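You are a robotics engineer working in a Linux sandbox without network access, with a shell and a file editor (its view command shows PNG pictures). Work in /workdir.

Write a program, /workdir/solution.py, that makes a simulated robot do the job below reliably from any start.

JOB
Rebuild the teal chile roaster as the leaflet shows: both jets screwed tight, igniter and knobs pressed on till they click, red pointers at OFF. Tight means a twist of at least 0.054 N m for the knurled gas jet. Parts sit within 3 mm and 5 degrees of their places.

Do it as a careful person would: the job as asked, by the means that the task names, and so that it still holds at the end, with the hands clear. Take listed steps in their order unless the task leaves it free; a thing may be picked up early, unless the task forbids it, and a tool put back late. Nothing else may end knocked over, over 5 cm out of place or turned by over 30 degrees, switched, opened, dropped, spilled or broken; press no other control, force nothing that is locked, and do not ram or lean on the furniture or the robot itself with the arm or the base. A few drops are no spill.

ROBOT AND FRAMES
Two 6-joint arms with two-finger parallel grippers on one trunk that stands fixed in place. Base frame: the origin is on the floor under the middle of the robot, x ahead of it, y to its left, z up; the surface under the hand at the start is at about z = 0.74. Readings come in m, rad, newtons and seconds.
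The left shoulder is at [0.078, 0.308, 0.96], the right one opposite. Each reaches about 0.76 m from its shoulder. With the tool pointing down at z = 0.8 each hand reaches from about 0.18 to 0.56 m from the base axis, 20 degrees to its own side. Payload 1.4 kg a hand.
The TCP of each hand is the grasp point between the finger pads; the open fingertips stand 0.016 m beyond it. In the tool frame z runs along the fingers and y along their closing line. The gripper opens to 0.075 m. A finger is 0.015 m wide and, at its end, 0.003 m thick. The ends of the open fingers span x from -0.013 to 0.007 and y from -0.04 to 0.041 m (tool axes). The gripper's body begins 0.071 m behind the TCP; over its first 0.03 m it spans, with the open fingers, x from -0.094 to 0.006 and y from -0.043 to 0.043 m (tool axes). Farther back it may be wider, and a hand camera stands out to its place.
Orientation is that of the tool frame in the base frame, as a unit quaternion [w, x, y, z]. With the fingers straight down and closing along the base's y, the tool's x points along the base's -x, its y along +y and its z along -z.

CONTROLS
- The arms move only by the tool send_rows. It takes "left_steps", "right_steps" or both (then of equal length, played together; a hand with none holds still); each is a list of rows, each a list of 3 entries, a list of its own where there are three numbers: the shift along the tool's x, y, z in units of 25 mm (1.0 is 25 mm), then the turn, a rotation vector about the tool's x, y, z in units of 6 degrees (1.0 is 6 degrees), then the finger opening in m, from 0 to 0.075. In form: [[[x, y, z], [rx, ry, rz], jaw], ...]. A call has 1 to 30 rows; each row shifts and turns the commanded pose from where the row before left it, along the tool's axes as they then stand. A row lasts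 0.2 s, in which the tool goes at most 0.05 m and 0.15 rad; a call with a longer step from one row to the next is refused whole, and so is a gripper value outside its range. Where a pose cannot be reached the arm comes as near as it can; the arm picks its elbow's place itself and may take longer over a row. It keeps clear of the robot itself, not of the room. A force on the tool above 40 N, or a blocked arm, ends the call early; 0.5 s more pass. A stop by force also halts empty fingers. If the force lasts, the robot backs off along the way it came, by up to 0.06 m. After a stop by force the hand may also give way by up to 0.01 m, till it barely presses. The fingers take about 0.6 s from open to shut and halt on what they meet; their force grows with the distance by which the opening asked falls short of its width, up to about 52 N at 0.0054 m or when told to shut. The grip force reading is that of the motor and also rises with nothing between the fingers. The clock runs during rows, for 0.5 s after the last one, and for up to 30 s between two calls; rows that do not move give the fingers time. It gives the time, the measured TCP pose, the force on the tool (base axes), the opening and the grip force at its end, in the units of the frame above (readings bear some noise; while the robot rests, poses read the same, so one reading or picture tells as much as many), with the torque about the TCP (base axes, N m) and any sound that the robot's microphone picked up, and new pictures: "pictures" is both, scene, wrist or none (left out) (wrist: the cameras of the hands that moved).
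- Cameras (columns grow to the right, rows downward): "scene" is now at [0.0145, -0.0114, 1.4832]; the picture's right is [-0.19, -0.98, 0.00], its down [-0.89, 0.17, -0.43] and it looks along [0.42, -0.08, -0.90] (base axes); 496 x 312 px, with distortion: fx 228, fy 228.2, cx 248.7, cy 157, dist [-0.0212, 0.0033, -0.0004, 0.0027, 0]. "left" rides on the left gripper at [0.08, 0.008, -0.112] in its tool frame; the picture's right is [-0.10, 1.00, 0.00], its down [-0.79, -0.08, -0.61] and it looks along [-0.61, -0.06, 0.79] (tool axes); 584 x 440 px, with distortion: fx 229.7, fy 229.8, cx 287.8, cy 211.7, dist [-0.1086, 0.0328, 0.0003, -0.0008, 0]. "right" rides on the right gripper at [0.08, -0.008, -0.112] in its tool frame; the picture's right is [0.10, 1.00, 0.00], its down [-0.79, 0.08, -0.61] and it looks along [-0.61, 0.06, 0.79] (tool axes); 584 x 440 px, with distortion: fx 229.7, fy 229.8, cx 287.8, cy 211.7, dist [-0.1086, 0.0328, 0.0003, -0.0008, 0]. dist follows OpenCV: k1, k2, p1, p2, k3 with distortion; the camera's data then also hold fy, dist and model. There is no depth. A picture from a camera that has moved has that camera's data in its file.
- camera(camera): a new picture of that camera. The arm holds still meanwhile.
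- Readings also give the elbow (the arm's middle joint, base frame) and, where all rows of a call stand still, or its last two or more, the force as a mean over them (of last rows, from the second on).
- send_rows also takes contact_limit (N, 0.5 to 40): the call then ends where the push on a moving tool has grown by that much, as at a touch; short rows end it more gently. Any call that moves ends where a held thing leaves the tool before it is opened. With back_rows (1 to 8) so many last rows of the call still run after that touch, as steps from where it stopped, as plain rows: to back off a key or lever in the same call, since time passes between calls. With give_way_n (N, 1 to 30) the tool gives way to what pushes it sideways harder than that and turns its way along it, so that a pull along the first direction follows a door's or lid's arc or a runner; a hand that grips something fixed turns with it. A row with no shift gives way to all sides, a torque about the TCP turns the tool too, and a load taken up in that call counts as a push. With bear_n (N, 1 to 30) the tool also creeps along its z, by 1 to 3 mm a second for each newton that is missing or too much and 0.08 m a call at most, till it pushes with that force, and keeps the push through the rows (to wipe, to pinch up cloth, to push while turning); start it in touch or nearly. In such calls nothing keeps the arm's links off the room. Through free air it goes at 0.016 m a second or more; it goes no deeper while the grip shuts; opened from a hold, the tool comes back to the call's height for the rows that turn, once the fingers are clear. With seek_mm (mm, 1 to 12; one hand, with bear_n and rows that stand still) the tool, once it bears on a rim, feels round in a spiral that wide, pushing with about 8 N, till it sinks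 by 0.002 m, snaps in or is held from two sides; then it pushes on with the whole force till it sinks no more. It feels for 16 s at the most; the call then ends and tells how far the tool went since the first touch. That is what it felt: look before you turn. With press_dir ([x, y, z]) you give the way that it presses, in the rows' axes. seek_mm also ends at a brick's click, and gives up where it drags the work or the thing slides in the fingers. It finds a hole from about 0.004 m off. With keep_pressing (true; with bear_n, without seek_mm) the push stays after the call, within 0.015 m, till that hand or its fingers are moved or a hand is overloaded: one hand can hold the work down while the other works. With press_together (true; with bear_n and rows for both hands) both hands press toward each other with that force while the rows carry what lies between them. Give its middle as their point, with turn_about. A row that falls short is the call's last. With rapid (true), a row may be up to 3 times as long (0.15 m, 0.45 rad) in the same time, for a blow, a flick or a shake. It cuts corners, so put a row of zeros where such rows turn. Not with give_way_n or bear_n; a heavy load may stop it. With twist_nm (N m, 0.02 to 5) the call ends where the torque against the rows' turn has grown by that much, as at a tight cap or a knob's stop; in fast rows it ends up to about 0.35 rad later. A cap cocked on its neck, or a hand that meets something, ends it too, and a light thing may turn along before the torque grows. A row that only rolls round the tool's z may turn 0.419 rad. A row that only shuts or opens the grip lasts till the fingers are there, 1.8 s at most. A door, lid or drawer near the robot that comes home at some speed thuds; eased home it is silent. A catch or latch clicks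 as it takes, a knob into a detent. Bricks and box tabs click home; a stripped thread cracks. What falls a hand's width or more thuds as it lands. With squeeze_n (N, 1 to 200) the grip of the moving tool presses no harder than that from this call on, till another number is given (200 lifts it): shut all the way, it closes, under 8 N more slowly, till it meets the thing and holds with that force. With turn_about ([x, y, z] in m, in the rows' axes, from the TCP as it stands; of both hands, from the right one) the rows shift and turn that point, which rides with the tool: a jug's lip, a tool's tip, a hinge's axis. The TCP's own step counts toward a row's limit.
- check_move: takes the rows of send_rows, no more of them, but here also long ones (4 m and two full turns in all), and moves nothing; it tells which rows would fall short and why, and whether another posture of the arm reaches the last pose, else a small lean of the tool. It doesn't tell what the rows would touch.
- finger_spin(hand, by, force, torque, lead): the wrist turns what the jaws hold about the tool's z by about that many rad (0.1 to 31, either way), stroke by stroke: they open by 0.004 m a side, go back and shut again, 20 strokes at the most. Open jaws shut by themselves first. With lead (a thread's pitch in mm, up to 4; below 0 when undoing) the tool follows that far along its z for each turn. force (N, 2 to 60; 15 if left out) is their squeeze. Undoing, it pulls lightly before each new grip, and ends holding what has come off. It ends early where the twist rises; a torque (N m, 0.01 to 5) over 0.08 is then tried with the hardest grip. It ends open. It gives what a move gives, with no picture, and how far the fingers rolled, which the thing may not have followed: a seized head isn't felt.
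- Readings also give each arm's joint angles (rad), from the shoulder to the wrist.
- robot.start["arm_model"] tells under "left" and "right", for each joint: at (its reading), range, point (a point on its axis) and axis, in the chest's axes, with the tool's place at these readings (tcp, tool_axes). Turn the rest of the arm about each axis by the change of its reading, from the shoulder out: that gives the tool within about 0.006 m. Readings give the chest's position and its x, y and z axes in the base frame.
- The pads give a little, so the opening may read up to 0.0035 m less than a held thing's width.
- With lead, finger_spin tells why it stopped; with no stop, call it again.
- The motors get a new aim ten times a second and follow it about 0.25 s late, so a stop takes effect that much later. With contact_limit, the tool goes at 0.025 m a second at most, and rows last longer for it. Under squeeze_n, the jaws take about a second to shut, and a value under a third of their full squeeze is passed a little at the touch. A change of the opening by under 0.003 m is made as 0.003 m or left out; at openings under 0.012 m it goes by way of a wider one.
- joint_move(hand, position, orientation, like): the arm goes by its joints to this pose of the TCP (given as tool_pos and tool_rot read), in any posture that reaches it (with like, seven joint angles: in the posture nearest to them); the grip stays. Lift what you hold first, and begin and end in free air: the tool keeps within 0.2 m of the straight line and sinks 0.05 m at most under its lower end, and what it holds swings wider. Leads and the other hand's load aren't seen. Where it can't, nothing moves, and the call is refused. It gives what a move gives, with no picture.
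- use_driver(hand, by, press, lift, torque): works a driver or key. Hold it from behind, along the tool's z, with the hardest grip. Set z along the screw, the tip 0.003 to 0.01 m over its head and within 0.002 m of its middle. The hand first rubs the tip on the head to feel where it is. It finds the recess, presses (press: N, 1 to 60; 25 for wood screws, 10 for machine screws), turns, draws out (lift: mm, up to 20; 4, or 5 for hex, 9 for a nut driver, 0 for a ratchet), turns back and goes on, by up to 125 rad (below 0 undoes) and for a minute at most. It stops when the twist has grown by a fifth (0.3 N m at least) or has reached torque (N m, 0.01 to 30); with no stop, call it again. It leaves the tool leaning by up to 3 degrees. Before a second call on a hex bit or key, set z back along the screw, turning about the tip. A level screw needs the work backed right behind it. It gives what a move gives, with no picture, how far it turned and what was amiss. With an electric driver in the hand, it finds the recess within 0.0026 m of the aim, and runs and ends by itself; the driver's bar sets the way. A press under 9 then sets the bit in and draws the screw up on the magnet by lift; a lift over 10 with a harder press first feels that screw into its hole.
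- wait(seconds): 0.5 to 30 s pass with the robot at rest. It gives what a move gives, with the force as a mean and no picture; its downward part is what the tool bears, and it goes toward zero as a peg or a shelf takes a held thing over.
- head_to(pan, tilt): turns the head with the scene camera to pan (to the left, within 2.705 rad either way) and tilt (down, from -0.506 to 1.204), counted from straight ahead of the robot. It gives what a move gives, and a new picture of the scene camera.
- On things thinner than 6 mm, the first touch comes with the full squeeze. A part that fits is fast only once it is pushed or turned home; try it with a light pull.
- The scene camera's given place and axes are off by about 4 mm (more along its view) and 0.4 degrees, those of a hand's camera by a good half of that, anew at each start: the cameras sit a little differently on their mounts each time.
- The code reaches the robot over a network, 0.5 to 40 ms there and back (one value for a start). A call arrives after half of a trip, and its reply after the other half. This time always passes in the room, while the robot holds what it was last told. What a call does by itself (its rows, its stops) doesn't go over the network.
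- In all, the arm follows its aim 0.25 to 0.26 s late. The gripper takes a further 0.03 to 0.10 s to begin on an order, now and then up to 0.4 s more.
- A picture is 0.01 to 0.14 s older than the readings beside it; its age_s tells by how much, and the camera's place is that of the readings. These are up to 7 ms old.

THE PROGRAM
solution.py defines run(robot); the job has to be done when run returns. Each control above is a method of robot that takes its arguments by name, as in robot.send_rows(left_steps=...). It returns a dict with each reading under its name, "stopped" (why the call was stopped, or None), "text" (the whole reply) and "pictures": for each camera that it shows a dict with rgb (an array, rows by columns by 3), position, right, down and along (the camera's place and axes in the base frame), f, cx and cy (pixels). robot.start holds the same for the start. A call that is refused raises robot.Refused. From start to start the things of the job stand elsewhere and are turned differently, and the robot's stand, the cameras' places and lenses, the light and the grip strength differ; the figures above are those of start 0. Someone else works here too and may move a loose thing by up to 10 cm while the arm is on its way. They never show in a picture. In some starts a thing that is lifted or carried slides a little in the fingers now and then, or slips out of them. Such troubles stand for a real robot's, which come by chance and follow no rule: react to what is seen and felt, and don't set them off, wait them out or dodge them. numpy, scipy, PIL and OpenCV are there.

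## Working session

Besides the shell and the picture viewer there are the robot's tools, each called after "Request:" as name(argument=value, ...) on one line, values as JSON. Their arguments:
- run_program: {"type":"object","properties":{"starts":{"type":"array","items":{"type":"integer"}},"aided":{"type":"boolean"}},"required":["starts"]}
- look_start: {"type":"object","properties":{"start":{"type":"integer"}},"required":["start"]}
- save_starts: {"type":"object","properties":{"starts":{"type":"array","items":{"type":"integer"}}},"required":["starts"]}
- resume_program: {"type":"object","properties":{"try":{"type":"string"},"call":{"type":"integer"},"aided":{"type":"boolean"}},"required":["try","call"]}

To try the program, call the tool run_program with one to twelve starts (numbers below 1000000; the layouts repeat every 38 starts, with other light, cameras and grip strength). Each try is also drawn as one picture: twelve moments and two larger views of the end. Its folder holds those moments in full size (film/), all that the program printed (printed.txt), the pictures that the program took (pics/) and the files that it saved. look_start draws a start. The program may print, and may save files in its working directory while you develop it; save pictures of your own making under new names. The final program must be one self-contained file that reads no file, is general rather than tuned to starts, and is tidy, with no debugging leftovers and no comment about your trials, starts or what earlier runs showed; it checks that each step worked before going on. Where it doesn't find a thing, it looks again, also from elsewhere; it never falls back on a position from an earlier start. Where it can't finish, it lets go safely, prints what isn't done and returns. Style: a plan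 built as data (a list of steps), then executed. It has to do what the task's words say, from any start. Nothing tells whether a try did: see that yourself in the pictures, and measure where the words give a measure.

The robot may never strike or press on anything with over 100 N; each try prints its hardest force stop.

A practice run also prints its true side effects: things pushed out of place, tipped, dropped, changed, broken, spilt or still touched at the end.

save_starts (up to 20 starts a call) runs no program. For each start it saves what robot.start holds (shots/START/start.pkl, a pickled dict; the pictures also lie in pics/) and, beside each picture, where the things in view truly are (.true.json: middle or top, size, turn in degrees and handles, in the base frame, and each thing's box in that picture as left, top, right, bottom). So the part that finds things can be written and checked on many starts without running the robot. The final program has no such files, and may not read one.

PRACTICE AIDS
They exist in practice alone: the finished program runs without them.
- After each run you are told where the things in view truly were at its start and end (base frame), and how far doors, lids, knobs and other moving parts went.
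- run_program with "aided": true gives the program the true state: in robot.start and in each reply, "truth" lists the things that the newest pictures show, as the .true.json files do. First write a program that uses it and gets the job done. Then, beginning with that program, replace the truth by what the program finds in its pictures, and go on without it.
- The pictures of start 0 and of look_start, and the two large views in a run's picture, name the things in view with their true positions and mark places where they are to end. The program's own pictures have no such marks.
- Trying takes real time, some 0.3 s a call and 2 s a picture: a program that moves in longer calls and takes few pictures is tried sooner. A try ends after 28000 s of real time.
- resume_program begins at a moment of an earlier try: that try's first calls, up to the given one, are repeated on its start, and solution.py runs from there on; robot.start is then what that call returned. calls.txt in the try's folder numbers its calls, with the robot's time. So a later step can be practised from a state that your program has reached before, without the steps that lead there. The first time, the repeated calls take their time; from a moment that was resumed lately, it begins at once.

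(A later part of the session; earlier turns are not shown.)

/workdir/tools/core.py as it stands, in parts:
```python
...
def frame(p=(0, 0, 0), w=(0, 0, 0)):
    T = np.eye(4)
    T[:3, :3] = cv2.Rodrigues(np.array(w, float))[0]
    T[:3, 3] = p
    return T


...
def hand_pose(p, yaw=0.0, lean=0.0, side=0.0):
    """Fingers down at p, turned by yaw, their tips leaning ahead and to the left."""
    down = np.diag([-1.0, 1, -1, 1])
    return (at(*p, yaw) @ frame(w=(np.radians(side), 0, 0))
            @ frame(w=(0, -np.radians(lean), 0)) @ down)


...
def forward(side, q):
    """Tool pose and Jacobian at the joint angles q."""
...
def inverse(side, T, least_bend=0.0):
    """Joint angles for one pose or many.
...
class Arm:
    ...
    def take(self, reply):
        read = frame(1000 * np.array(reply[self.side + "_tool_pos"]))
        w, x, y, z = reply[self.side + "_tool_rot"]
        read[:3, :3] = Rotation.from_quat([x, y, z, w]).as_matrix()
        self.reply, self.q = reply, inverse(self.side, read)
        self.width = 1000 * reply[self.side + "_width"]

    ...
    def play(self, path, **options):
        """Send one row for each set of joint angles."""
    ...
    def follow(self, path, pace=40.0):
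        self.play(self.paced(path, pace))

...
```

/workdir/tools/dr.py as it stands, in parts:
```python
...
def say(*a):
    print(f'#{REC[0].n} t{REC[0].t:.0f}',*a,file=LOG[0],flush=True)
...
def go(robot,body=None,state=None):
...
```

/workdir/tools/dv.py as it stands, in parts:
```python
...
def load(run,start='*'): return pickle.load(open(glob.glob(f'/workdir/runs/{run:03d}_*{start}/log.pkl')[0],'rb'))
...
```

View /workdir/v/a.png

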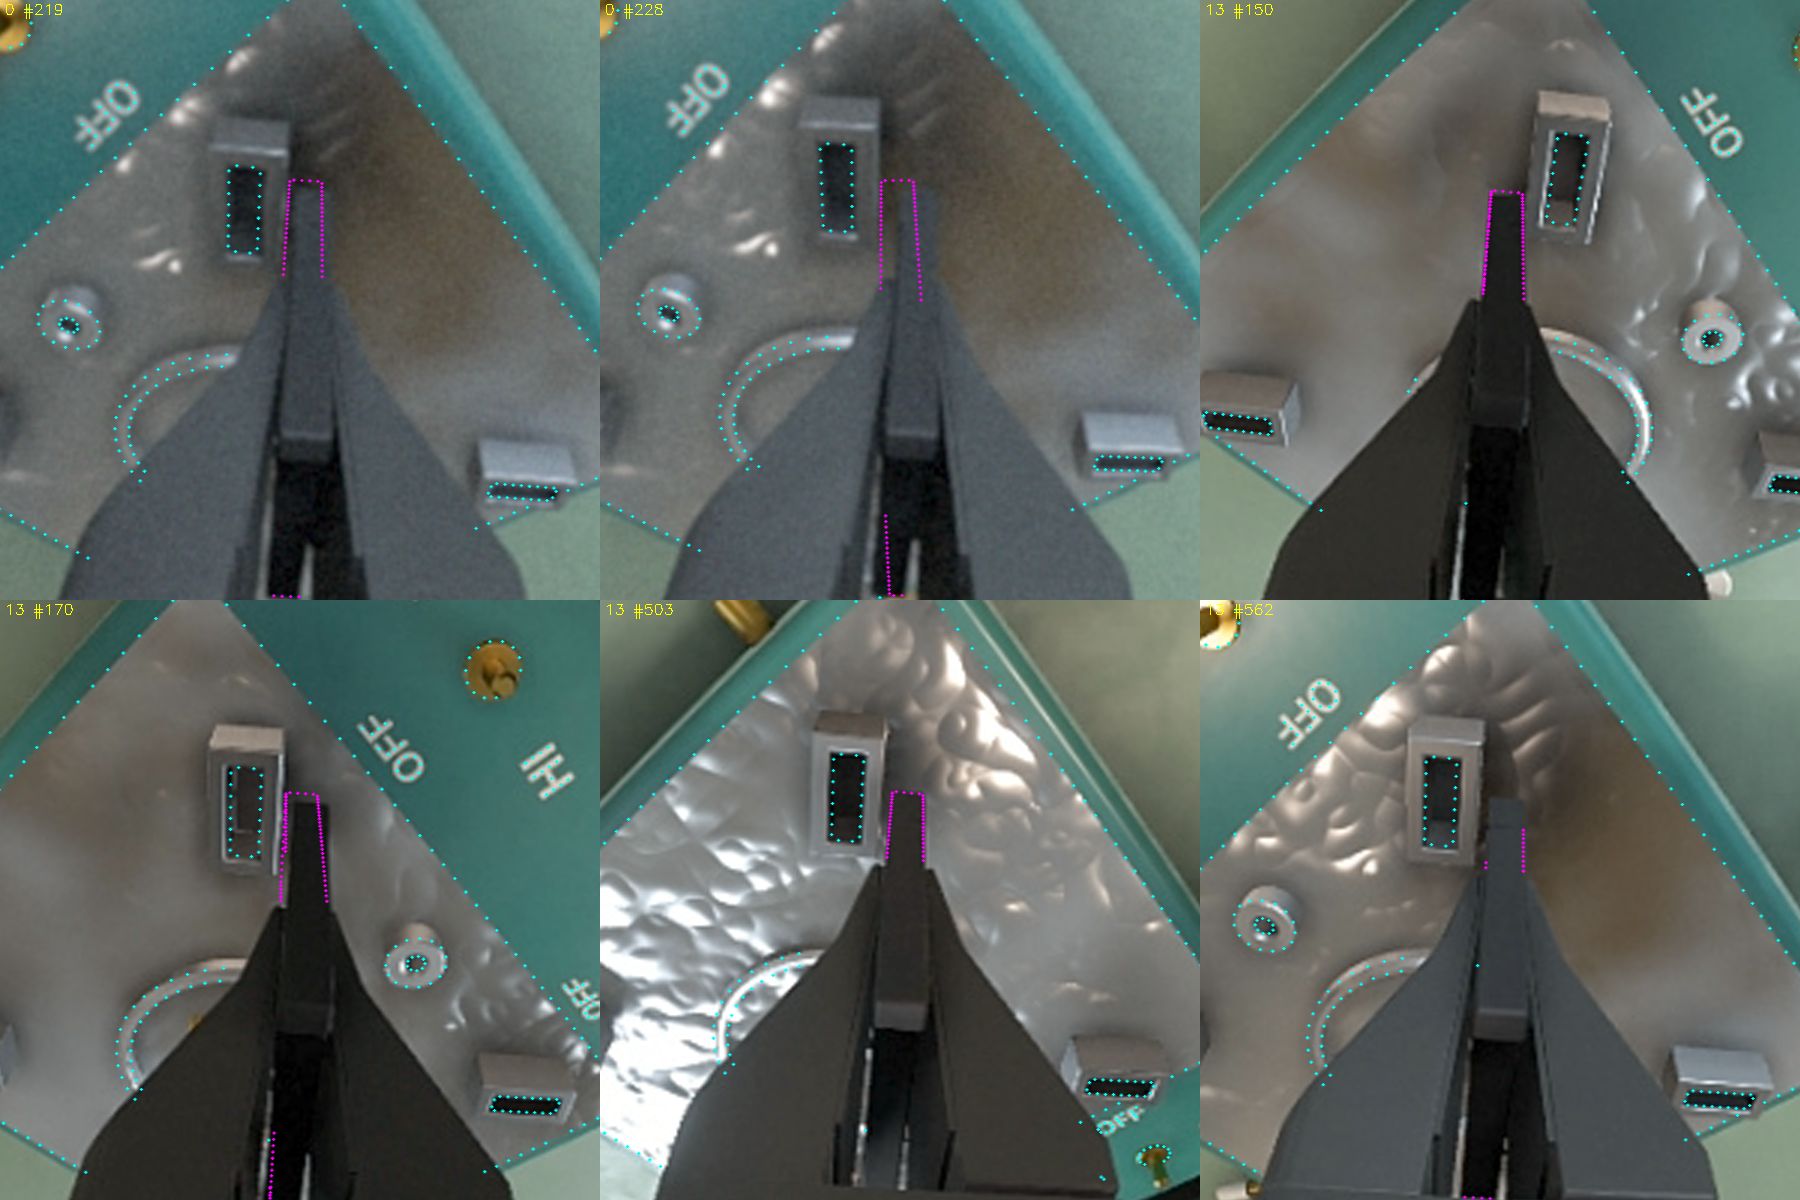

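```bash
cd /workdir; for s in 0 3 9 13 23; do echo == $s; python tools/lg.py 39 $s 2 | awk '/=====.*support/{f=1} /=====.*screen/{f=0} f' | grep -E "route|reached|gripped|again pan" | sed -E 's/route [0-9.]+ (right|left) \(([^|]*)\|[^)]*\) \([^|]*\| /\1 \2 /; s/again pan support \([^)]*\)//' | cut -c1-110 | paste -sd' ' | sed -E 's/ (#[0-9]+ (right|left))/\n\1/g' | sed -E 's/ #[0-9]+ / /g'; done
```

```text
== 0
#195 right 496.5 -334.1 746.0  yaw -0.3 tilt 5.0)  s0.90 n117 | err [-0.2 1.7 0.5] tilt 0 dyaw -0.5 reached (11.7 4.9 6.4 | 1.7 -1.7 0.0)
#207 right 494.5 -333.1 746.0  yaw -0.5 tilt 5.0)  s0.63 n171 | err [ 0.5 2.2 -0.5] tilt 3 dyaw 1.1 reached (1.2 -1.0 1.4 | 0.1 -0.1 -0.1) gripped 7.40 7.60 (1.3 -1.4 1.1 | 0.0 -0.1 -0.1)
#473 right 497.3 -331.3 761.3  yaw -1.8 tilt 5.2)  s0.49 n93 | err [-0.3 45.5 0.5] tilt 0 dyaw 6.0
#478 right 494.5 -331.4 746.0  yaw 6.0 tilt 5.0)  s0.36 n99 | err [ 4.8 43.7 0.5] tilt 0 dyaw 4.9
#486 right 495.0 -373.0 746.0  yaw 1.0 tilt 5.0)  s1.00 n171 | err [-0.4 2.2 0.5] tilt 0 dyaw 0.3 reached (-0.4 0.6 -0.1 | -0.2 0.3 0.2) gripped 7.40 7.60 (-0.4 0.3 0.8 | -0.3 0.3 0.0)
#531 right 496.3 -412.7 746.0  yaw 0.5 tilt 5.0)  s0.97 n171 | err [0.3 2.3 0.6] tilt 0 dyaw 0.9 reached (0.6 -0.3 0.7 | 0.2 0.3 -0.0) gripped 7.40 7.60 (0.7 -0.3 1.1 | 0.2 0.3 -0.0)
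#913 right 494.9 -413.6 761.5  yaw -0.9 tilt 10.2)  s0.26 n93 | err [-2.6 18.5 -7.5] tilt 30 dyaw -0.2
#921 right 496.3 -456.5 746.0  yaw 0.0 tilt 10.0)  s0.81 n173 | err [ 0.5 -0.8 -0.6] tilt 3 dyaw 0.3 reached (13.4 -5.8 38.8 | -1.4 -4.2 -0.4)
#932 right 495.2 -456.7 746.0  yaw 0.3 tilt 10.0)  s0.74 n140 | err [-3.9 1.7 0.4] tilt 3 dyaw 2.3 reached (-6.7 1.3 -9.3 | 0.4 2.0 0.2) gripped 4.80 7.60 (-0.0 -0.5 -9.5 | 0.6 0.3 0.0)
== 3
#124 right 449.8 -393.1 746.0  yaw 0.0 tilt 0.0)  s0.99 n136 | err [-0.4 -1.2 0.6] tilt 0 dyaw -0.6 reached (26.0 -4.3 16.4 | -0.8 -4.3 0.0)
#136 right 448.3 -392.4 746.0  yaw 0.0 tilt 0.0)  s0.99 n170 | err [-0.7 -2.1 0.5] tilt 0 dyaw 0.4 reached (0.3 -0.3 0.6 | 0.2 -0.1 0.0) gripped 7.50 7.60 (1.6 0.1 1.1 | 0.1 -0.2 0.1)
#158 right 275.5 -175.9 801.0  yaw -50.9 tilt 35.0)  s0.97 n111 | err [ 0.3 -1. 0.4] rel [ 0.8 -1.3 0.4] true [-56.9 -57. 0.5] tilt 0 dyaw 0.4 reached (-0.2 5.7 29.5 | 5.1 2.6 -3.0)
#167 right 276.9 -176.8 801.0  yaw -51.6 tilt 35.0)  s0.62 n150 | err [-1.2 0.5 0.6] rel [-0.8 0.2 0.6] true [-57.2 -54. 0.5] tilt 6 dyaw 1.0
#176 right 276.2 -173.0 801.0  yaw 0.0 tilt 0.0)  s0.98 n142 | err [-2.1 -1.7 -0.4] rel [-1.5 -2.3 -0.4] true [-56.9 -57. 1.5] tilt 1 dyaw 0.2 reached (2.7 0.6 -1.5 | 0.3 -0.7 -0.1) gripped 7.50 7.60 (1.9 1.5 -1.1 | 0.4 -0.5 -0.1)
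#208 right 450.1 -433.1 746.0  yaw 0.0 tilt 0.0)  s0.99 n157 | err [-0.3 -2.3 0.5] tilt 0 dyaw 0.5 reached (0.4 1.1 -0.1 | -0.1 -0.1 -0.1) gripped 7.50 7.60 (-0.2 0.3 -0.7 | -0.1 -0.0 -0.1)
#375 right 298.8 -28.5 806.6  yaw 120.8 tilt 4.2)  s0.58 n112 | err [-20.1 23.7 32.1] rel [-21.7 22.5 32.1] true [-18.1 32.6 -24.5] tilt 58 dyaw 4.8
#379 right 309.8 -35.6 808.7  yaw 170.3 tilt 6.7)  s0.49 n181 | err [-20. 23. 35.2] rel [-21.5 21.9 35.2] true [-18.1 32.6 -24.5] tilt 58 dyaw 5.4 reached (0.6 -0.2 -0.1 | 0.2 0.1 0.3) gripped 0.00 7.60 (0.8 -0.4 -0.1 | 0.2 0.1 0.2)
#389 right 313.7 -39.2 809.7  yaw 70.1 tilt 9.1)  s0.65 n151 | err [-24.4 24.5 35.6] rel [-26. 22.9 35.6] true [-18.1 32.6 -24.5] tilt 58 dyaw 5.5 reached (0.3 0.7 0.0 | 0.1 -0.0 0.0) gripped 0.00 7.60 (0.6 0.4 0.3 | 0.1 -0.0 0.0)
#400 right 307.8 -39.5 809.7  yaw 35.9 tilt 6.9)  s0.49 n201 | err [-23.2 26.3 36.8] rel [-24.9 24.9 36.8] true [-18.1 32.6 -24.5] tilt 58 dyaw 4.7 reached (-0.2 -0.2 -0.5 | -0.1 -0.1 -0.2) gripped 0.00 7.60 (-0.1 -0.2 -0.4 | -0.2 -0.0 -0.2)
== 9
#88 right 444.5 -407.7 746.0  yaw 0.0 tilt 0.0)  s0.99 n171 | err [-0.7 -3.4 0.5] tilt 0 dyaw 1.0 reached (-0.1 -0.0 0.1 | -0.2 -0.0 -0.2) gripped 7.60 7.60 (-0.2 -0.4 0.1 | -0.2 -0.0 -0.3)
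#116 right 446.1 -368.2 746.0  yaw 0.0 tilt 0.0)  s0.96 n168 | err [-1.6 -3.4 0.5] tilt 0 dyaw 1.1 reached (-0.6 0.5 0.2 | -0.0 0.2 0.0) gripped 7.60 7.60 (-0.5 0.0 0.6 | -0.0 0.2 0.0)
#223 right 446.3 -327.9 746.0  yaw 0.0 tilt 0.0)  s1.00 n141 | err [-1.4 -3.1 0.4] tilt 0 dyaw 0.5 reached (0.8 -1.3 0.5 | 0.0 -0.2 -0.2) gripped 7.60 7.60 (0.8 -0.0 0.3 | 0.0 -0.2 -0.1)
#377 right 446.2 -288.2 746.0  yaw 0.0 tilt 0.0)  s0.95 n101 | err [ 1.2 -2.9 0.5] tilt 0 dyaw -0.4 reached (-19.6 -23.1 4.8 | -6.8 4.3 0.2)
#388 right 446.1 -287.7 746.0  yaw 0.0 tilt 0.0)  s0.73 n119 | err [-0.8 -2.4 -0.5] tilt 3 dyaw 1.3 reached (0.5 -0.1 -0.6 | -0.0 0.1 -0.1) gripped 7.60 7.60 (0.1 -0.4 -0.7 | -0.3 0.1 -0.0)
#498 left 288.6 16.4 804.9  yaw 4.7 tilt 16.9)
#504 left 278.8 114.1 805.0  yaw 52.7 tilt 22.8)  s0.87 n128 | err [-3.7 -2.2 2.7] rel [2.8 1.3 2.7] true [ 36.5 -80.4 -23.5] tilt 73 dyaw -0.1 reached (0.2 -0.0 -0.1 | -0.1 0.0 -0.2) gripped 23.00 23 (0.1 0.2 -0.2 | -0.1 0.0 -0.1)
#524 left 239.4 62.9 805.3  yaw 147.5 tilt 0.2)  s0.86 n156 | err [-3.5 2. 2.4] rel [ 2.2 -3.1 2.4] true [ 57.6 -57.1 0.5] tilt 0 dyaw 0.1 reached (-0.6 0.2 -0.3 | 0.1 -0.0 -0.1) gripped 7.60 7.60 (-0.6 0.1 -0.4 | -0.0 0.0 -0.2)
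== 13
#135 right 447.5 -336.0 746.0  yaw 0.0 tilt 0.0)  s0.96 n88 | err [ 0.1 -3.5 0.6] tilt 0 dyaw 0.5 reached (4.8 -0.2 2.6 | -0.1 -0.6 -0.2) gripped 7.50 7.60 (4.8 -0.3 2.5 | -0.2 -0.6 -0.2)
#485 right 447.3 -336.2 764.4  yaw -120.7 tilt 0.3)  s0.52 n93 | err [-4.4 33.3 0.5] tilt 0 dyaw 0.4
#490 right 447.8 -295.8 746.0  yaw 0.0 tilt 0.0)  s1.00 n101 | err [-1. -6.2 0.5] tilt 0 dyaw 0.1 reached (-0.6 -0.3 0.4 | 0.1 0.1 -0.0) gripped 7.50 7.60 (-0.3 -0.3 0.7 | 0.2 0.2 -0.0)
#551 right 446.8 -415.8 746.0  yaw 0.0 tilt 0.0)  s1.00 n101 | err [-0.3 -6.3 0.5] tilt 0 dyaw 0.2 reached (-0.0 0.2 0.6 | -0.1 -0.1 0.0) gripped 7.50 7.60 (-0.1 0.2 0.5 | -0.1 -0.1 0.0)
#582 right 446.9 -375.9 746.0  yaw 0.0 tilt 0.0)  s1.00 n101 | err [-1. -6. 0.7] tilt 0 dyaw 0.2 reached (0.3 -0.6 0.8 | -0.1 -0.1 -0.4) gripped 7.50 7.60 (0.3 0.5 0.8 | -0.1 0.0 -0.1)
== 23
#96 right 500.9 -478.5 746.0  yaw 1.2 tilt 15.0)  s0.90 n105 | err [3.3 0.5 0.6] tilt 0 dyaw -0.3 reached (0.4 0.4 -1.5 | -0.0 -0.1 -0.3) gripped 7.60 7.60 (-0.6 0.5 -1.3 | -0.0 0.2 -0.4)
#126 right 499.2 -396.1 746.0  yaw 2.1 tilt 5.0)  s1.00 n101 | err [2.2 1.1 0.6] tilt 0 dyaw -0.8 reached (-0.6 0.9 -0.5 | 0.1 0.2 -0.0) gripped 7.60 7.60 (-0.8 0.9 -0.4 | 0.1 0.2 -0.0)
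#140 right 499.7 -436.2 746.0  yaw 1.8 tilt 10.0)  s0.93 n99 | err [2.8 0.7 0.5] tilt 0 dyaw 0.0 reached (0.6 1.1 1.6 | 0.1 -0.3 -0.0) gripped 7.60 7.60 (0.5 0.6 1.3 | 0.0 -0.2 -0.0)
#229 right 297.8 -156.7 801.7  yaw -104.2 tilt 3.3)
#254 right 505.8 -516.8 746.0  yaw 2.9 tilt 10.0)  s0.99 n175 | err [4.2 0.9 0.4] tilt 0 dyaw 0.2 reached (0.1 -0.5 0.3 | -0.1 0.0 0.2) gripped 7.60 7.60 (-0.2 -0.7 1.3 | 0.1 0.0 0.2)
```

```bash
cd /workdir; cat > tools/raw.py <<'E'
import sys; sys.path.insert(0,'/workdir/tools')
from dr import *
def raw(run,start,a,b,side='right'):
    L=pickle.load(open(f'/workdir/runs/{run:03d}_start{start}/log.pkl','rb'))
    for i in range(a-1,b):
        name,k,r=L[i]
        if side+'_tool_pos' not in r: print(i+1,name); continue
        w,x,y,z=r[side+'_tool_rot']; T=frame(1000*np.array(r[side+'_tool_pos'])); T[:3,:3]=Rotation.from_quat([x,y,z,w]).as_matrix()
        print(i+1,name[:6],'t%.1f'%r['time_s'],T[:3,3],'z',np.round(T[:2,2]*57.3,1),'F',r[side+'_wrist_force'],'M',r[side+'_torque'],'w%.1f'%(1000*r[side+'_width']),k or '',r.get('stopped') or '')
if __name__=='__main__': raw(*map(int,sys.argv[1:5]),*sys.argv[5:])
E
python tools/raw.py 39 0 196 215; echo; python tools/raw.py 39 3 125 146; echo; python tools/raw.py 39 9 378 396
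```

```text
196 send_r t301.4 [ 267.7 -426.3  919.3] z [13.8  2. ] F [0.0, -0.3, 1.2] M [-0.02, -0.04, 0.04] w75.1  
197 send_r t304.2 [ 515.1 -300.5  852.1] z [9.5 7.4] F [-2.2, -0.1, 0.1] M [0.02, 0.08, -0.02] w24.1  
198 send_r t306.7 [ 514.2 -301.8  849.7] z [9.1 7.2] F [-6.6, 0.9, -1.0] M [0.0, 0.0, -0.05] w24.1  
199 camera
200 send_r t309.6 [ 498.6 -326.1  849.1] z [6.9 1.8] F [2.0, -0.1, 0.3] M [0.03, -0.02, 0.04] w24.1  
201 send_r t311.7 [ 494.  -330.7  847.7] z [6.5 2.1] F [-1.1, 1.4, -1.2] M [0.03, -0.02, -0.02] w24.1  
202 send_r t313.2 [ 502.5 -326.   793.5] z [7.1 2.1] F [0.3, -0.8, 0.6] M [0.01, 0.02, 0.04] w24.1  
203 send_r t315.7 [ 502.5 -326.   790.1] z [7.2 1.8] F [0.2, 0.5, -0.2] M [0.02, -0.01, 0.01] w24.4  
204 send_r t317.8 [ 503.6 -328.8  790.5] z [7.6 1.9] F [-2.1, -0.5, -0.8] M [0.02, -0.03, 0.0] w24.1  
205 send_r t320.0 [ 506.6 -330.3  793.9] z [8.2 2. ] F [-1.7, -0.6, 0.2] M [0.04, -0.02, 0.01] w24.1  
206 send_r t321.1 [ 506.6 -330.3  793.9] z [8.2 2. ] F [-1.6, 0.4, -0.6] M [0.01, -0.06, 0.01] w24.1  
207 send_r t322.4 [ 505.4 -329.5  819.7] z [7.5 2. ] F [-6.3, 1.0, -1.3] M [-0.01, -0.03, 0.0] w24.1  
208 send_r t324.0 [ 494.4 -333.1  846.9] z [6.3 0.4] F [5.0, -0.5, -0.8] M [0.08, 0.04, 0.04] w24.1  
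209 send_r t326.5 [ 495.1 -334.6  849.4] z [6.9 0.3] F [5.2, -0.3, -0.3] M [0.03, 0.03, -0.03] w24.1  
210 camera
211 send_r t328.5 [ 495.2 -334.2  792.1] z [7.1 0. ] F [-7.3, -0.1, 0.7] M [0.01, -0.01, 0.02] w24.1  
212 send_r t331.0 [ 493.7 -333.3  788.1] z [ 6.6 -0.1] F [-3.6, 0.4, 0.4] M [0.0, 0.02, -0.03] w24.1  
213 send_r t333.2 [ 496.5 -333.1  785.6] z [6.4 0.3] F [0.5, 0.1, -0.7] M [-0.03, 0.02, 0.03] w24.1  
214 send_r t335.3 [ 496.9 -334.1  788.8] z [6.8 0.3] F [7.3, -0.5, -1.6] M [-0.01, 0.01, 0.05] w24.1  
215 send_r t336.2 [ 497.  -334.5  788.4] z [6.8 0.2] F [1.0, -0.6, -0.5] M [-0.01, 0.01, -0.01] w7.4 {'squeeze_n': 200} 

125 send_r t201.9 [ 277.3 -429.2  953.6] z [ 7.1 -5.1] F [1.1, -0.1, 0.3] M [-0.04, -0.04, 0.02] w74.5  
126 send_r t204.4 [ 477.8 -373.8  861.3] z [-0.5 -0.1] F [0.1, -1.0, 1.4] M [0.02, 0.05, -0.04] w23.8  
127 send_r t206.9 [ 475.1 -373.6  857.4] z [-1.  -0.2] F [-1.5, 0.7, -0.7] M [0.03, 0.0, -0.03] w23.8  
128 camera
129 send_r t209.7 [ 472.1 -387.4  863. ] z [-0.1 -0.7] F [-0.9, 0.3, -0.7] M [-0.02, 0.0, 0.03] w23.8  
130 send_r t211.8 [ 475.  -392.4  866.9] z [ 1.4 -0.9] F [-0.4, 0.8, -0.7] M [-0.01, -0.01, -0.05] w23.8  
131 send_r t213.5 [ 478.9 -392.6  809.7] z [ 1.2 -1.1] F [-2.6, 0.4, 0.6] M [0.03, 0.02, 0.01] w23.8  
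132 send_r t216.1 [ 476.4 -392.6  803.3] z [ 0.8 -0.9] F [-0.3, -0.6, -0.1] M [0.0, -0.01, -0.01] w23.8  
133 send_r t218.2 [ 475.9 -393.8  802.8] z [ 0.6 -1.2] F [-5.1, 1.4, -0.2] M [-0.04, -0.07, -0.05] w23.8  
134 send_r t220.3 [ 475.9 -392.5  802.3] z [ 0.3 -0.9] F [-1.4, 0.4, -0.2] M [0.01, -0.04, 0.04] w23.8  
135 send_r t221.4 [ 475.9 -392.5  802.3] z [ 0.3 -0.9] F [-1.0, 0.4, 0.0] M [-0.01, -0.04, -0.03] w23.8  
136 send_r t222.8 [ 474.  -392.1  828.5] z [-0.  -0.8] F [-5.9, 0.6, -1.2] M [-0.02, -0.1, 0.04] w23.8  
137 send_r t224.8 [ 449.4 -388.   848.5] z [-3.9 -0.1] F [2.5, -0.2, 1.2] M [0.01, 0.07, -0.01] w23.8  
138 send_r t227.3 [ 449.4 -389.   848.8] z [-3.9 -0.1] F [-0.6, -0.2, -1.0] M [0.02, -0.03, -0.01] w23.8  
139 camera
140 send_r t229.0 [ 451.8 -388.8  791.4] z [-3.4  0. ] F [-0.4, -0.5, 1.1] M [0.0, 0.05, -0.03] w23.8  
141 send_r t231.6 [ 449.8 -388.9  787.8] z [-3.9  0.3] F [-2.7, 0.2, -0.1] M [-0.04, 0.0, -0.03] w23.8  
142 send_r t232.5 [ 451.1 -388.5  788.3] z [-3.8  0.1] F [-1.1, 0.3, 0.5] M [-0.01, 0.09, -0.02] w7.5 {'squeeze_n': 200} 
143 send_r t233.8 [ 451.  -388.4  814.5] z [-3.8 -0.1] F [-1.0, -0.1, -1.2] M [-0.03, -0.05, 0.03] w7.5  
144 send_r t237.0 [ 267.7 -167.2  872.6] z [-2.7 -3. ] F [1.8, 0.2, 0.3] M [-0.02, 0.03, 0.04] w7.5  
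145 send_r t239.5 [ 268.9 -168.4  869.1] z [-2.9 -3. ] F [1.1, 1.1, -1.7] M [-0.08, -0.01, -0.01] w7.5  
146 camera

378 send_r t720.0 [ 463.4 -317.   894.9] z [  4.7 -10. ] F [0.7, 0.7, 1.7] M [-0.02, 0.04, 0.01] w24.1  
379 send_r t722.5 [ 462.1 -316.1  891.4] z [ 4.2 -9.7] F [0.9, -0.2, 0.7] M [-0.03, 0.02, 0.0] w24.1  
380 camera
381 send_r t725.6 [ 427.5 -309.7  864.6] z [-2.6 -6.6] F [-0.5, -0.9, -0.7] M [0.02, 0.01, 0.03] w24.1  
382 send_r t727.7 [ 422.7 -308.   855.2] z [-3.9 -6.5] F [-1.9, -0.6, -1.3] M [-0.03, -0.03, -0.03] w24.1  
383 send_r t729.6 [ 417.7 -318.3  798. ] z [-3.3 -6.8] F [0.4, 0.2, 1.5] M [-0.03, 0.0, -0.01] w24.1  
384 send_r t732.2 [ 414.6 -317.8  793.6] z [-4.  -6.6] F [-2.3, 0.8, 0.5] M [-0.01, -0.02, 0.03] w24.1  
385 send_r t734.3 [ 427.4 -310.1  790.7] z [-2.8 -6.8] F [1.0, -0.4, 0.2] M [0.04, -0.01, -0.01] w24.1  
386 send_r t736.4 [ 429.6 -308.8  790.1] z [-2.5 -6.9] F [-0.8, -0.7, 0.6] M [0.07, 0.0, 0.01] w24.1  
387 send_r t737.5 [ 429.6 -308.8  790.1] z [-2.5 -6.9] F [-0.6, -1.6, 0.1] M [0.06, -0.01, -0.01] w24.1  
388 send_r t738.9 [ 428.2 -308.6  815.3] z [-3.1 -6.9] F [1.5, -1.0, -2.4] M [-0.05, -0.07, 0.04] w24.1  
389 send_r t740.5 [ 451.1 -283.   849.4] z [2.1 0.1] F [5.4, 0.8, 1.4] M [-0.06, 0.05, -0.03] w24.1  
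390 send_r t743.0 [ 449.8 -281.4  846.7] z [1.7 0.5] F [-1.9, 0.1, -0.6] M [-0.01, -0.01, 0.0] w24.1  
391 camera
392 send_r t746.0 [ 450.3 -273.4  847.7] z [ 1.5 -0.5] F [-0.6, -0.8, 0.6] M [-0.05, -0.02, -0.01] w24.1  
393 send_r t747.5 [ 452.9 -274.1  789. ] z [ 2.1 -0.5] F [-1.1, -0.4, 0.9] M [0.04, 0.03, 0.0] w24.1  
394 send_r t750.0 [ 450.7 -274.6  785.3] z [ 1.4 -0.5] F [6.9, 1.1, -0.5] M [0.01, -0.01, 0.0] w24.1  
395 send_r t750.9 [ 450.3 -274.9  785.2] z [ 1.4 -0.8] F [0.3, -0.1, -0.4] M [-0.04, 0.0, -0.01] w7.6 {'squeeze_n': 200} 
396 send_r t752.2 [ 448.7 -275.5  809.8] z [ 0.7 -0.9] F [2.0, -1.0, -1.2] M [-0.02, -0.03, -0.02] w7.6  
```

```bash
cd /workdir; grep -h "out of reach" runs/039_start{0,3,26}/log.txt | cut -c1-260 | head -12; cat > solution.py <<'E'
import sys; sys.path.insert(0,'/workdir/tools')
from dr import *
def body(b):
    a=b.arms[1]; r=a.robot
    def lag(tag):
        a.play(a.command+DITHER); say(tag,np.round(1000*(a.command-a.q)))
    def jm(q):
        T=forward('right',q); x,y,z,w=Rotation.from_matrix(T[:3,:3]).as_quat()
        a.take(r.joint_move(hand='right',position=(T[:3,3]/1000).tolist(),orientation=[w,x,y,z],like=a.reply['right_joint angles'])); a.command=q
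        say('jm',np.round(1000*(a.command-a.q)),a.reply['text'][:200].replace('\n','|'))
    P=inverse('right',hand_pose((400,-300,960))); Q=inverse('right',hand_pose((300,-100,980),70,20)); far=P.copy(); far[1:4]=(-0.3,0.2,1.2)
    lag('start'); a.follow([P]); lag('P by rows'); jm(P); lag('P by jm')
    for k in range(3): a.follow([Q]); a.follow([P])
    lag('P after trips')
    for bend in (0.4,0.3,0.22):
        far[2]=bend; a.follow([far]); lag('far %.2f'%bend); a.follow([P]); lag('P after far')
    jm(P); lag('P by jm')
    for j,v in ((3,1.78),(3,-1.0),(5,2.06),(4,1.51)):
        W=P.copy(); W[j]=v; W[1]-=0.3
        a.follow([W]); lag('wrist %d %.2f'%(j,v)); a.follow([P]); lag('P after')
    jm(P); lag('P by jm'); jm(P+0.05); lag('P+ by jm')
def run(robot): go(robot,body)
E
```

```text
#78 t123    ** send_rows right hand out of reach, approached as far as the arm can: row 2 (row 2: the arm would meet the robot's body; short by 0.004 m and 0.0 rad)
#79 t124    ** send_rows right hand out of reach, approached as far as the arm can: row 2 (row 2: the arm would meet the robot's body; short by 0.003 m and 0.0 rad)
#102 t155    ** send_rows right hand out of reach, approached as far as the arm can: row 3 (row 3: the arm would meet the robot's body; short by 0.006 m and 0.017 rad)
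#103 t156    ** send_rows right hand out of reach, approached as far as the arm can: row 2 (row 2: the arm would meet the robot's body; short by 0.004 m and 0.0 rad)
#138 t205    ** send_rows right hand out of reach, approached as far as the arm can: row 2 (row 2: the arm would meet the robot's body; short by 0.006 m and 0.017 rad)
#167 t246    ** send_rows right hand out of reach, approached as far as the arm can: row 2 (row 2: the arm would meet the robot's body; short by 0.007 m and 0.035 rad)
#991 t1846    ** send_rows left hand out of reach, approached as far as the arm can: row 20 (row 20: the arm would meet the other arm; short by 0.006 m and 0.017 rad)
#71 t113    ** send_rows right hand out of reach, approached as far as the arm can: row 2 (row 2: the arm would meet the robot's body; short by 0.005 m and 0.0 rad)
#96 t147    ** send_rows right hand out of reach, approached as far as the arm can: row 3 (row 3: the arm would meet the robot's body; short by 0.005 m and 0.017 rad)
#423 t781    ** send_rows left hand out of reach, approached as far as the arm can: row 19 (row 19: the arm would meet the other arm; short by 0.021 m and 0.052 rad)
#85 t134    ** send_rows left hand out of reach, approached as far as the arm can: row 2 (row 2: the arm would meet the robot's body; short by 0.006 m and 0.0 rad)
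#105 t162    ** send_rows left hand out of reach, approached as far as the arm can: row 3 (row 3: the arm would meet the robot's body; short by 0.005 m and 0.017 rad)
```

Request:
run_program(starts=[3])

```text
start 3: the program ran to its end; ended at 6 s after 3 calls; force stops 0; side effects: none; picture: runs/040_start3/film.png
truly, at the start (base frame, m): chile roaster middle [0.566, -0.11, 0.779], turned -90.0 degrees; burner body middle [0.647, 0.121, 0.767], turned -90.0 degrees; large flame ring middle [0.679, 0.264, 0.753], turned -98.0 degrees; large flame cover middle [0.498, 0.265, 0.752], turned -90.0 degrees; small flame ring middle [0.53, 0.083, 0.753], turned -90.0 degrees; small flame cover middle [0.504, 0.156, 0.753], turned 130.0 degrees; pan support middle [0.468, -0.391, 0.784], turned -179.0 degrees; pan support middle [0.468, -0.431, 0.784], turned -179.0 degrees; pan support middle [0.469, -0.471, 0.784], turned -179.0 degrees; pan support middle [0.47, -0.511, 0.784], turned -179.0 degrees; roasting screen middle [0.622, -0.4, 0.758], turned -90.0 degrees; knurled gas jet middle [0.424, -0.291, 0.77], turned -89.0 degrees; knurled gas jet middle [0.47, -0.291, 0.77], turned -89.0 degrees; spark igniter middle [0.392, -0.345, 0.746], turned -126.0 degrees; gas knob middle [0.431, 0.078, 0.76], turned 70.0 degrees; gas knob middle [0.353, 0.195, 0.754], turned 69.0 degrees
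truly, at the end (base frame, m): chile roaster middle [0.566, -0.11, 0.779], turned -90.0 degrees; burner body middle [0.647, 0.121, 0.767], turned -90.0 degrees; large flame ring middle [0.679, 0.264, 0.753], turned -98.0 degrees; large flame cover middle [0.498, 0.265, 0.752], turned -90.0 degrees; small flame ring middle [0.53, 0.083, 0.753], turned -90.0 degrees; small flame cover middle [0.504, 0.156, 0.753], turned 130.0 degrees; pan support middle [0.468, -0.391, 0.784], turned -179.0 degrees; pan support middle [0.468, -0.431, 0.784], turned -179.0 degrees; pan support middle [0.469, -0.471, 0.784], turned -179.0 degrees; pan support middle [0.47, -0.511, 0.784], turned -179.0 degrees; roasting screen middle [0.622, -0.4, 0.758], turned -90.0 degrees; knurled gas jet middle [0.424, -0.291, 0.77], turned -89.0 degrees; knurled gas jet middle [0.47, -0.291, 0.77], turned -89.0 degrees; spark igniter middle [0.392, -0.345, 0.746], turned -126.0 degrees; gas knob middle [0.431, 0.078, 0.76], turned 70.0 degrees; gas knob middle [0.353, 0.195, 0.754], turned 69.0 degrees
Traceback (most recent call last):
  File "/workdir/tools/dr.py", line 79, in go
    if body: body(B(REC[0]))
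             ~~~~^^^^^^^^^^^
  File "solution.py", line 12, in body
    lag('start'); a.follow([P]); lag('P by rows'); jm(P); lag('P by jm')
                                                   ~~^^^
  File "solution.py", line 8, in jm
    T=forward('right',q); x,y,z,w=Rotation.from_matrix(T[:3,:3]).as_quat()
                                                       ~^^^^^^^
TypeError: tuple indices must be integers or slices, not tuple
```

```bash
cd /workdir; cut -c1-260 runs/040_start3/log.txt
```

```text
#1 t2 start [-2. -0. -1. -1.  2.  0.]
#3 t6 P by rows [-1. -3.  4. -5.  2. -1.]
Traceback (most recent call last):
  File "/workdir/tools/dr.py", line 79, in go
    if body: body(B(REC[0]))
             ~~~~^^^^^^^^^^^
  File "solution.py", line 12, in body
    lag('start'); a.follow([P]); lag('P by rows'); jm(P); lag('P by jm')
                                                   ~~^^^
  File "solution.py", line 8, in jm
    T=forward('right',q); x,y,z,w=Rotation.from_matrix(T[:3,:3]).as_quat()
                                                       ~^^^^^^^
TypeError: tuple indices must be integers or slices, not tuple
#3 t6 end real 4 cpu 0
```

```bash
cd /workdir; ls; wc -l src/*; cat solution.py
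```

```text
pics
runs
shots
solution.py
src
src_old
start0
tools
v
    4 src/05_dev.py
   84 src/10_geometry.py
   45 src/20_arm.py
  174 src/30_solids.py
  198 src/40_vision.py
   80 src/50_roaster.py
   59 src/51_hand.py
   87 src/52_models.py
  151 src/54_parts.py
   87 src/60_calibration.py
  166 src/70_arm.py
  305 src/80_bench.py
  112 src/82_route.py
  348 src/84_skills.py
   31 src/90_plan.py
   77 src/95_run.py
 2008 total
import sys; sys.path.insert(0,'/workdir/tools')
from dr import *
def body(b):
    a=b.arms[1]; r=a.robot
    def lag(tag):
        a.play(a.command+DITHER); say(tag,np.round(1000*(a.command-a.q)))
    def jm(q):
        T=forward('right',q); x,y,z,w=Rotation.from_matrix(T[:3,:3]).as_quat()
        a.take(r.joint_move(hand='right',position=(T[:3,3]/1000).tolist(),orientation=[w,x,y,z],like=a.reply['right_joint angles'])); a.command=q
        say('jm',np.round(1000*(a.command-a.q)),a.reply['text'][:200].replace('\n','|'))
    P=inverse('right',hand_pose((400,-300,960))); Q=inverse('right',hand_pose((300,-100,980),70,20)); far=P.copy(); far[1:4]=(-0.3,0.2,1.2)
    lag('start'); a.follow([P]); lag('P by rows'); jm(P); lag('P by jm')
    for k in range(3): a.follow([Q]); a.follow([P])
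    lag('P after trips')
    for bend in (0.4,0.3,0.22):
        far[2]=bend; a.follow([far]); lag('far %.2f'%bend); a.follow([P]); lag('P after far')
    jm(P); lag('P by jm')
    for j,v in ((3,1.78),(3,-1.0),(5,2.06),(4,1.51)):
        W=P.copy(); W[j]=v; W[1]-=0.3
        a.follow([W]); lag('wrist %d %.2f'%(j,v)); a.follow([P]); lag('P after')
    jm(P); lag('P by jm'); jm(P+0.05); lag('P+ by jm')
def run(robot): go(robot,body)
```

```bash
cd /workdir; cat src/00* src/05* src/10* src/20*
```

```text
def note(*a, **k):
    pass


import itertools
from dataclasses import dataclass
from functools import cache, cached_property

import cv2
import numpy as np
from scipy.linalg import block_diag
from scipy.spatial import ConvexHull
from scipy.spatial.transform import Rotation


class Trouble(Exception):
    """A step did not work out."""


class Unseen(Trouble):
    """A thing is out of view."""


# ---------------------------------------------------------------- geometry
# Lengths are in mm, poses are 4 x 4 matrices, and a twist is a shift and a
# rotation vector in base axes, taken about the pose's own origin.

def frame(p=(0, 0, 0), w=(0, 0, 0)):
    T = np.eye(4)
    T[:3, :3] = cv2.Rodrigues(np.array(w, float))[0]
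    T[:3, 3] = p
    return T


def at(x, y, z, yaw=0.0):
    return frame((x, y, z), (0, 0, np.radians(yaw)))


def inv(T):
    return np.linalg.inv(T)


def carry(T, points):
    """Points as one pose, or each of many, carries them."""
    if T.ndim > 2:
        return points @ T[..., :3, :3].swapaxes(-1, -2) + T[..., None, :3, 3]
    return np.asarray(points, float) @ T[:3, :3].T + T[:3, 3]


def twist(A, B):
    """The twist that takes pose B to pose A."""
    turn = Rotation.from_matrix(A[:3, :3] @ B[:3, :3].T).as_rotvec()
    return np.r_[A[:3, 3] - B[:3, 3], turn]


def nudge(T, d):
    out = frame(w=d[3:]) @ T
    out[..., :3, 3] = T[..., :3, 3] + d[:3]
    return out


def raised(T, height):
    return at(0, 0, height) @ T


def yaw_of(T):
    return np.degrees(np.arctan2(T[1, 0] - T[0, 1], T[0, 0] + T[1, 1]))


def tilt_of(T):
    return np.degrees(np.arccos(np.clip(abs(T[..., 2, 2]), 0, 1)))


def wrap(angle, period=360.0):
    return (angle + period / 2) % period - period / 2


def norm(v):
    return np.linalg.norm(v, axis=-1)


def hand_pose(p, yaw=0.0, lean=0.0, side=0.0):
    """Fingers down at p, turned by yaw, their tips leaning ahead and to the left."""
    down = np.diag([-1.0, 1, -1, 1])
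    return (at(*p, yaw) @ frame(w=(np.radians(side), 0, 0))
            @ frame(w=(0, -np.radians(lean), 0)) @ down)


# -------------------------------------------------------------- kinematics

SHOULDER = {"left": np.array([60.0, 300, 960]), "right": np.array([60.0, -300, 960])}
LINKS = (0.0, 20.0, 264.0, 252.2, 73.9, 0.0)    # along x, before each joint
AXES = np.eye(3)[[2, 1, 1, 1, 2, 0]]
FLANGE = frame((166.4, 0, -44), (0, np.pi / 2, 0))
LOW = np.array([-2.0, -3.0, 0.25, -1.29, -1.5, -2.05])
HIGH = np.array([2.0, 0.45, 2.7, 1.77, 1.5, 2.05])
STIFFNESS = np.array([80e3, 80e3, 80e3, 10e3, 10e3, 10e3])    # N mm / rad


def forward(side, q):
    """Tool pose and Jacobian at the joint angles q."""
    T = frame(SHOULDER[side])
    points, axes = [], []
    for link, axis, angle in zip(LINKS, AXES, q):
        T = T @ frame((link, 0, 0), axis * angle)
        points.append(T[:3, 3])
        axes.append(T[:3, :3] @ axis)
    T = T @ FLANGE
    return T, np.vstack([np.cross(axes, T[:3, 3] - points).T, np.transpose(axes)])


def inverse(side, T, least_bend=0.0):
    """Joint angles for one pose or many.

    A pose that would stretch the elbow beyond least_bend is drawn in toward
    the shoulder at the same height."""
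    x, z = T[..., :3, 0], T[..., :3, 2]
    w = T[..., :3, 3] - FLANGE[0, 3] * z + FLANGE[2, 3] * x - SHOULDER[side]
    swing = np.arctan2(w[..., 1], w[..., 0])
    out = np.stack([np.cos(swing), np.sin(swing), 0 * swing], -1)
    down = np.arctan2(-z[..., 2], (z * out).sum(-1))
    aside = np.arcsin(np.clip(np.cross(out, z)[..., 2], -1, 1))
    k = np.sin(down)[..., None] * out + np.cos(down)[..., None] * [0, 0, 1]
    roll = np.arctan2((x * np.cross(k, z)).sum(-1), -(x * k).sum(-1))
    a, b = LINKS[2:4]
    r = norm(w[..., :2]) - LINKS[1] - LINKS[4] * np.cos(down)
    h = w[..., 2] + LINKS[4] * np.sin(down)
    r = np.minimum(r, np.sqrt(np.maximum(a * a + b * b + 2 * a * b * np.cos(least_bend) - h * h, 1)))
    bend = np.arccos(np.clip((r * r + h * h - a * a - b * b) / (2 * a * b), -1, 1))
    lift = -np.arctan2(h, r) - np.arctan2(b * np.sin(bend), a + b * np.cos(bend))
    return np.stack([swing, lift, bend, down - lift - bend, aside, roll], -1)

cat: 'src/00*': No such file or directory
```

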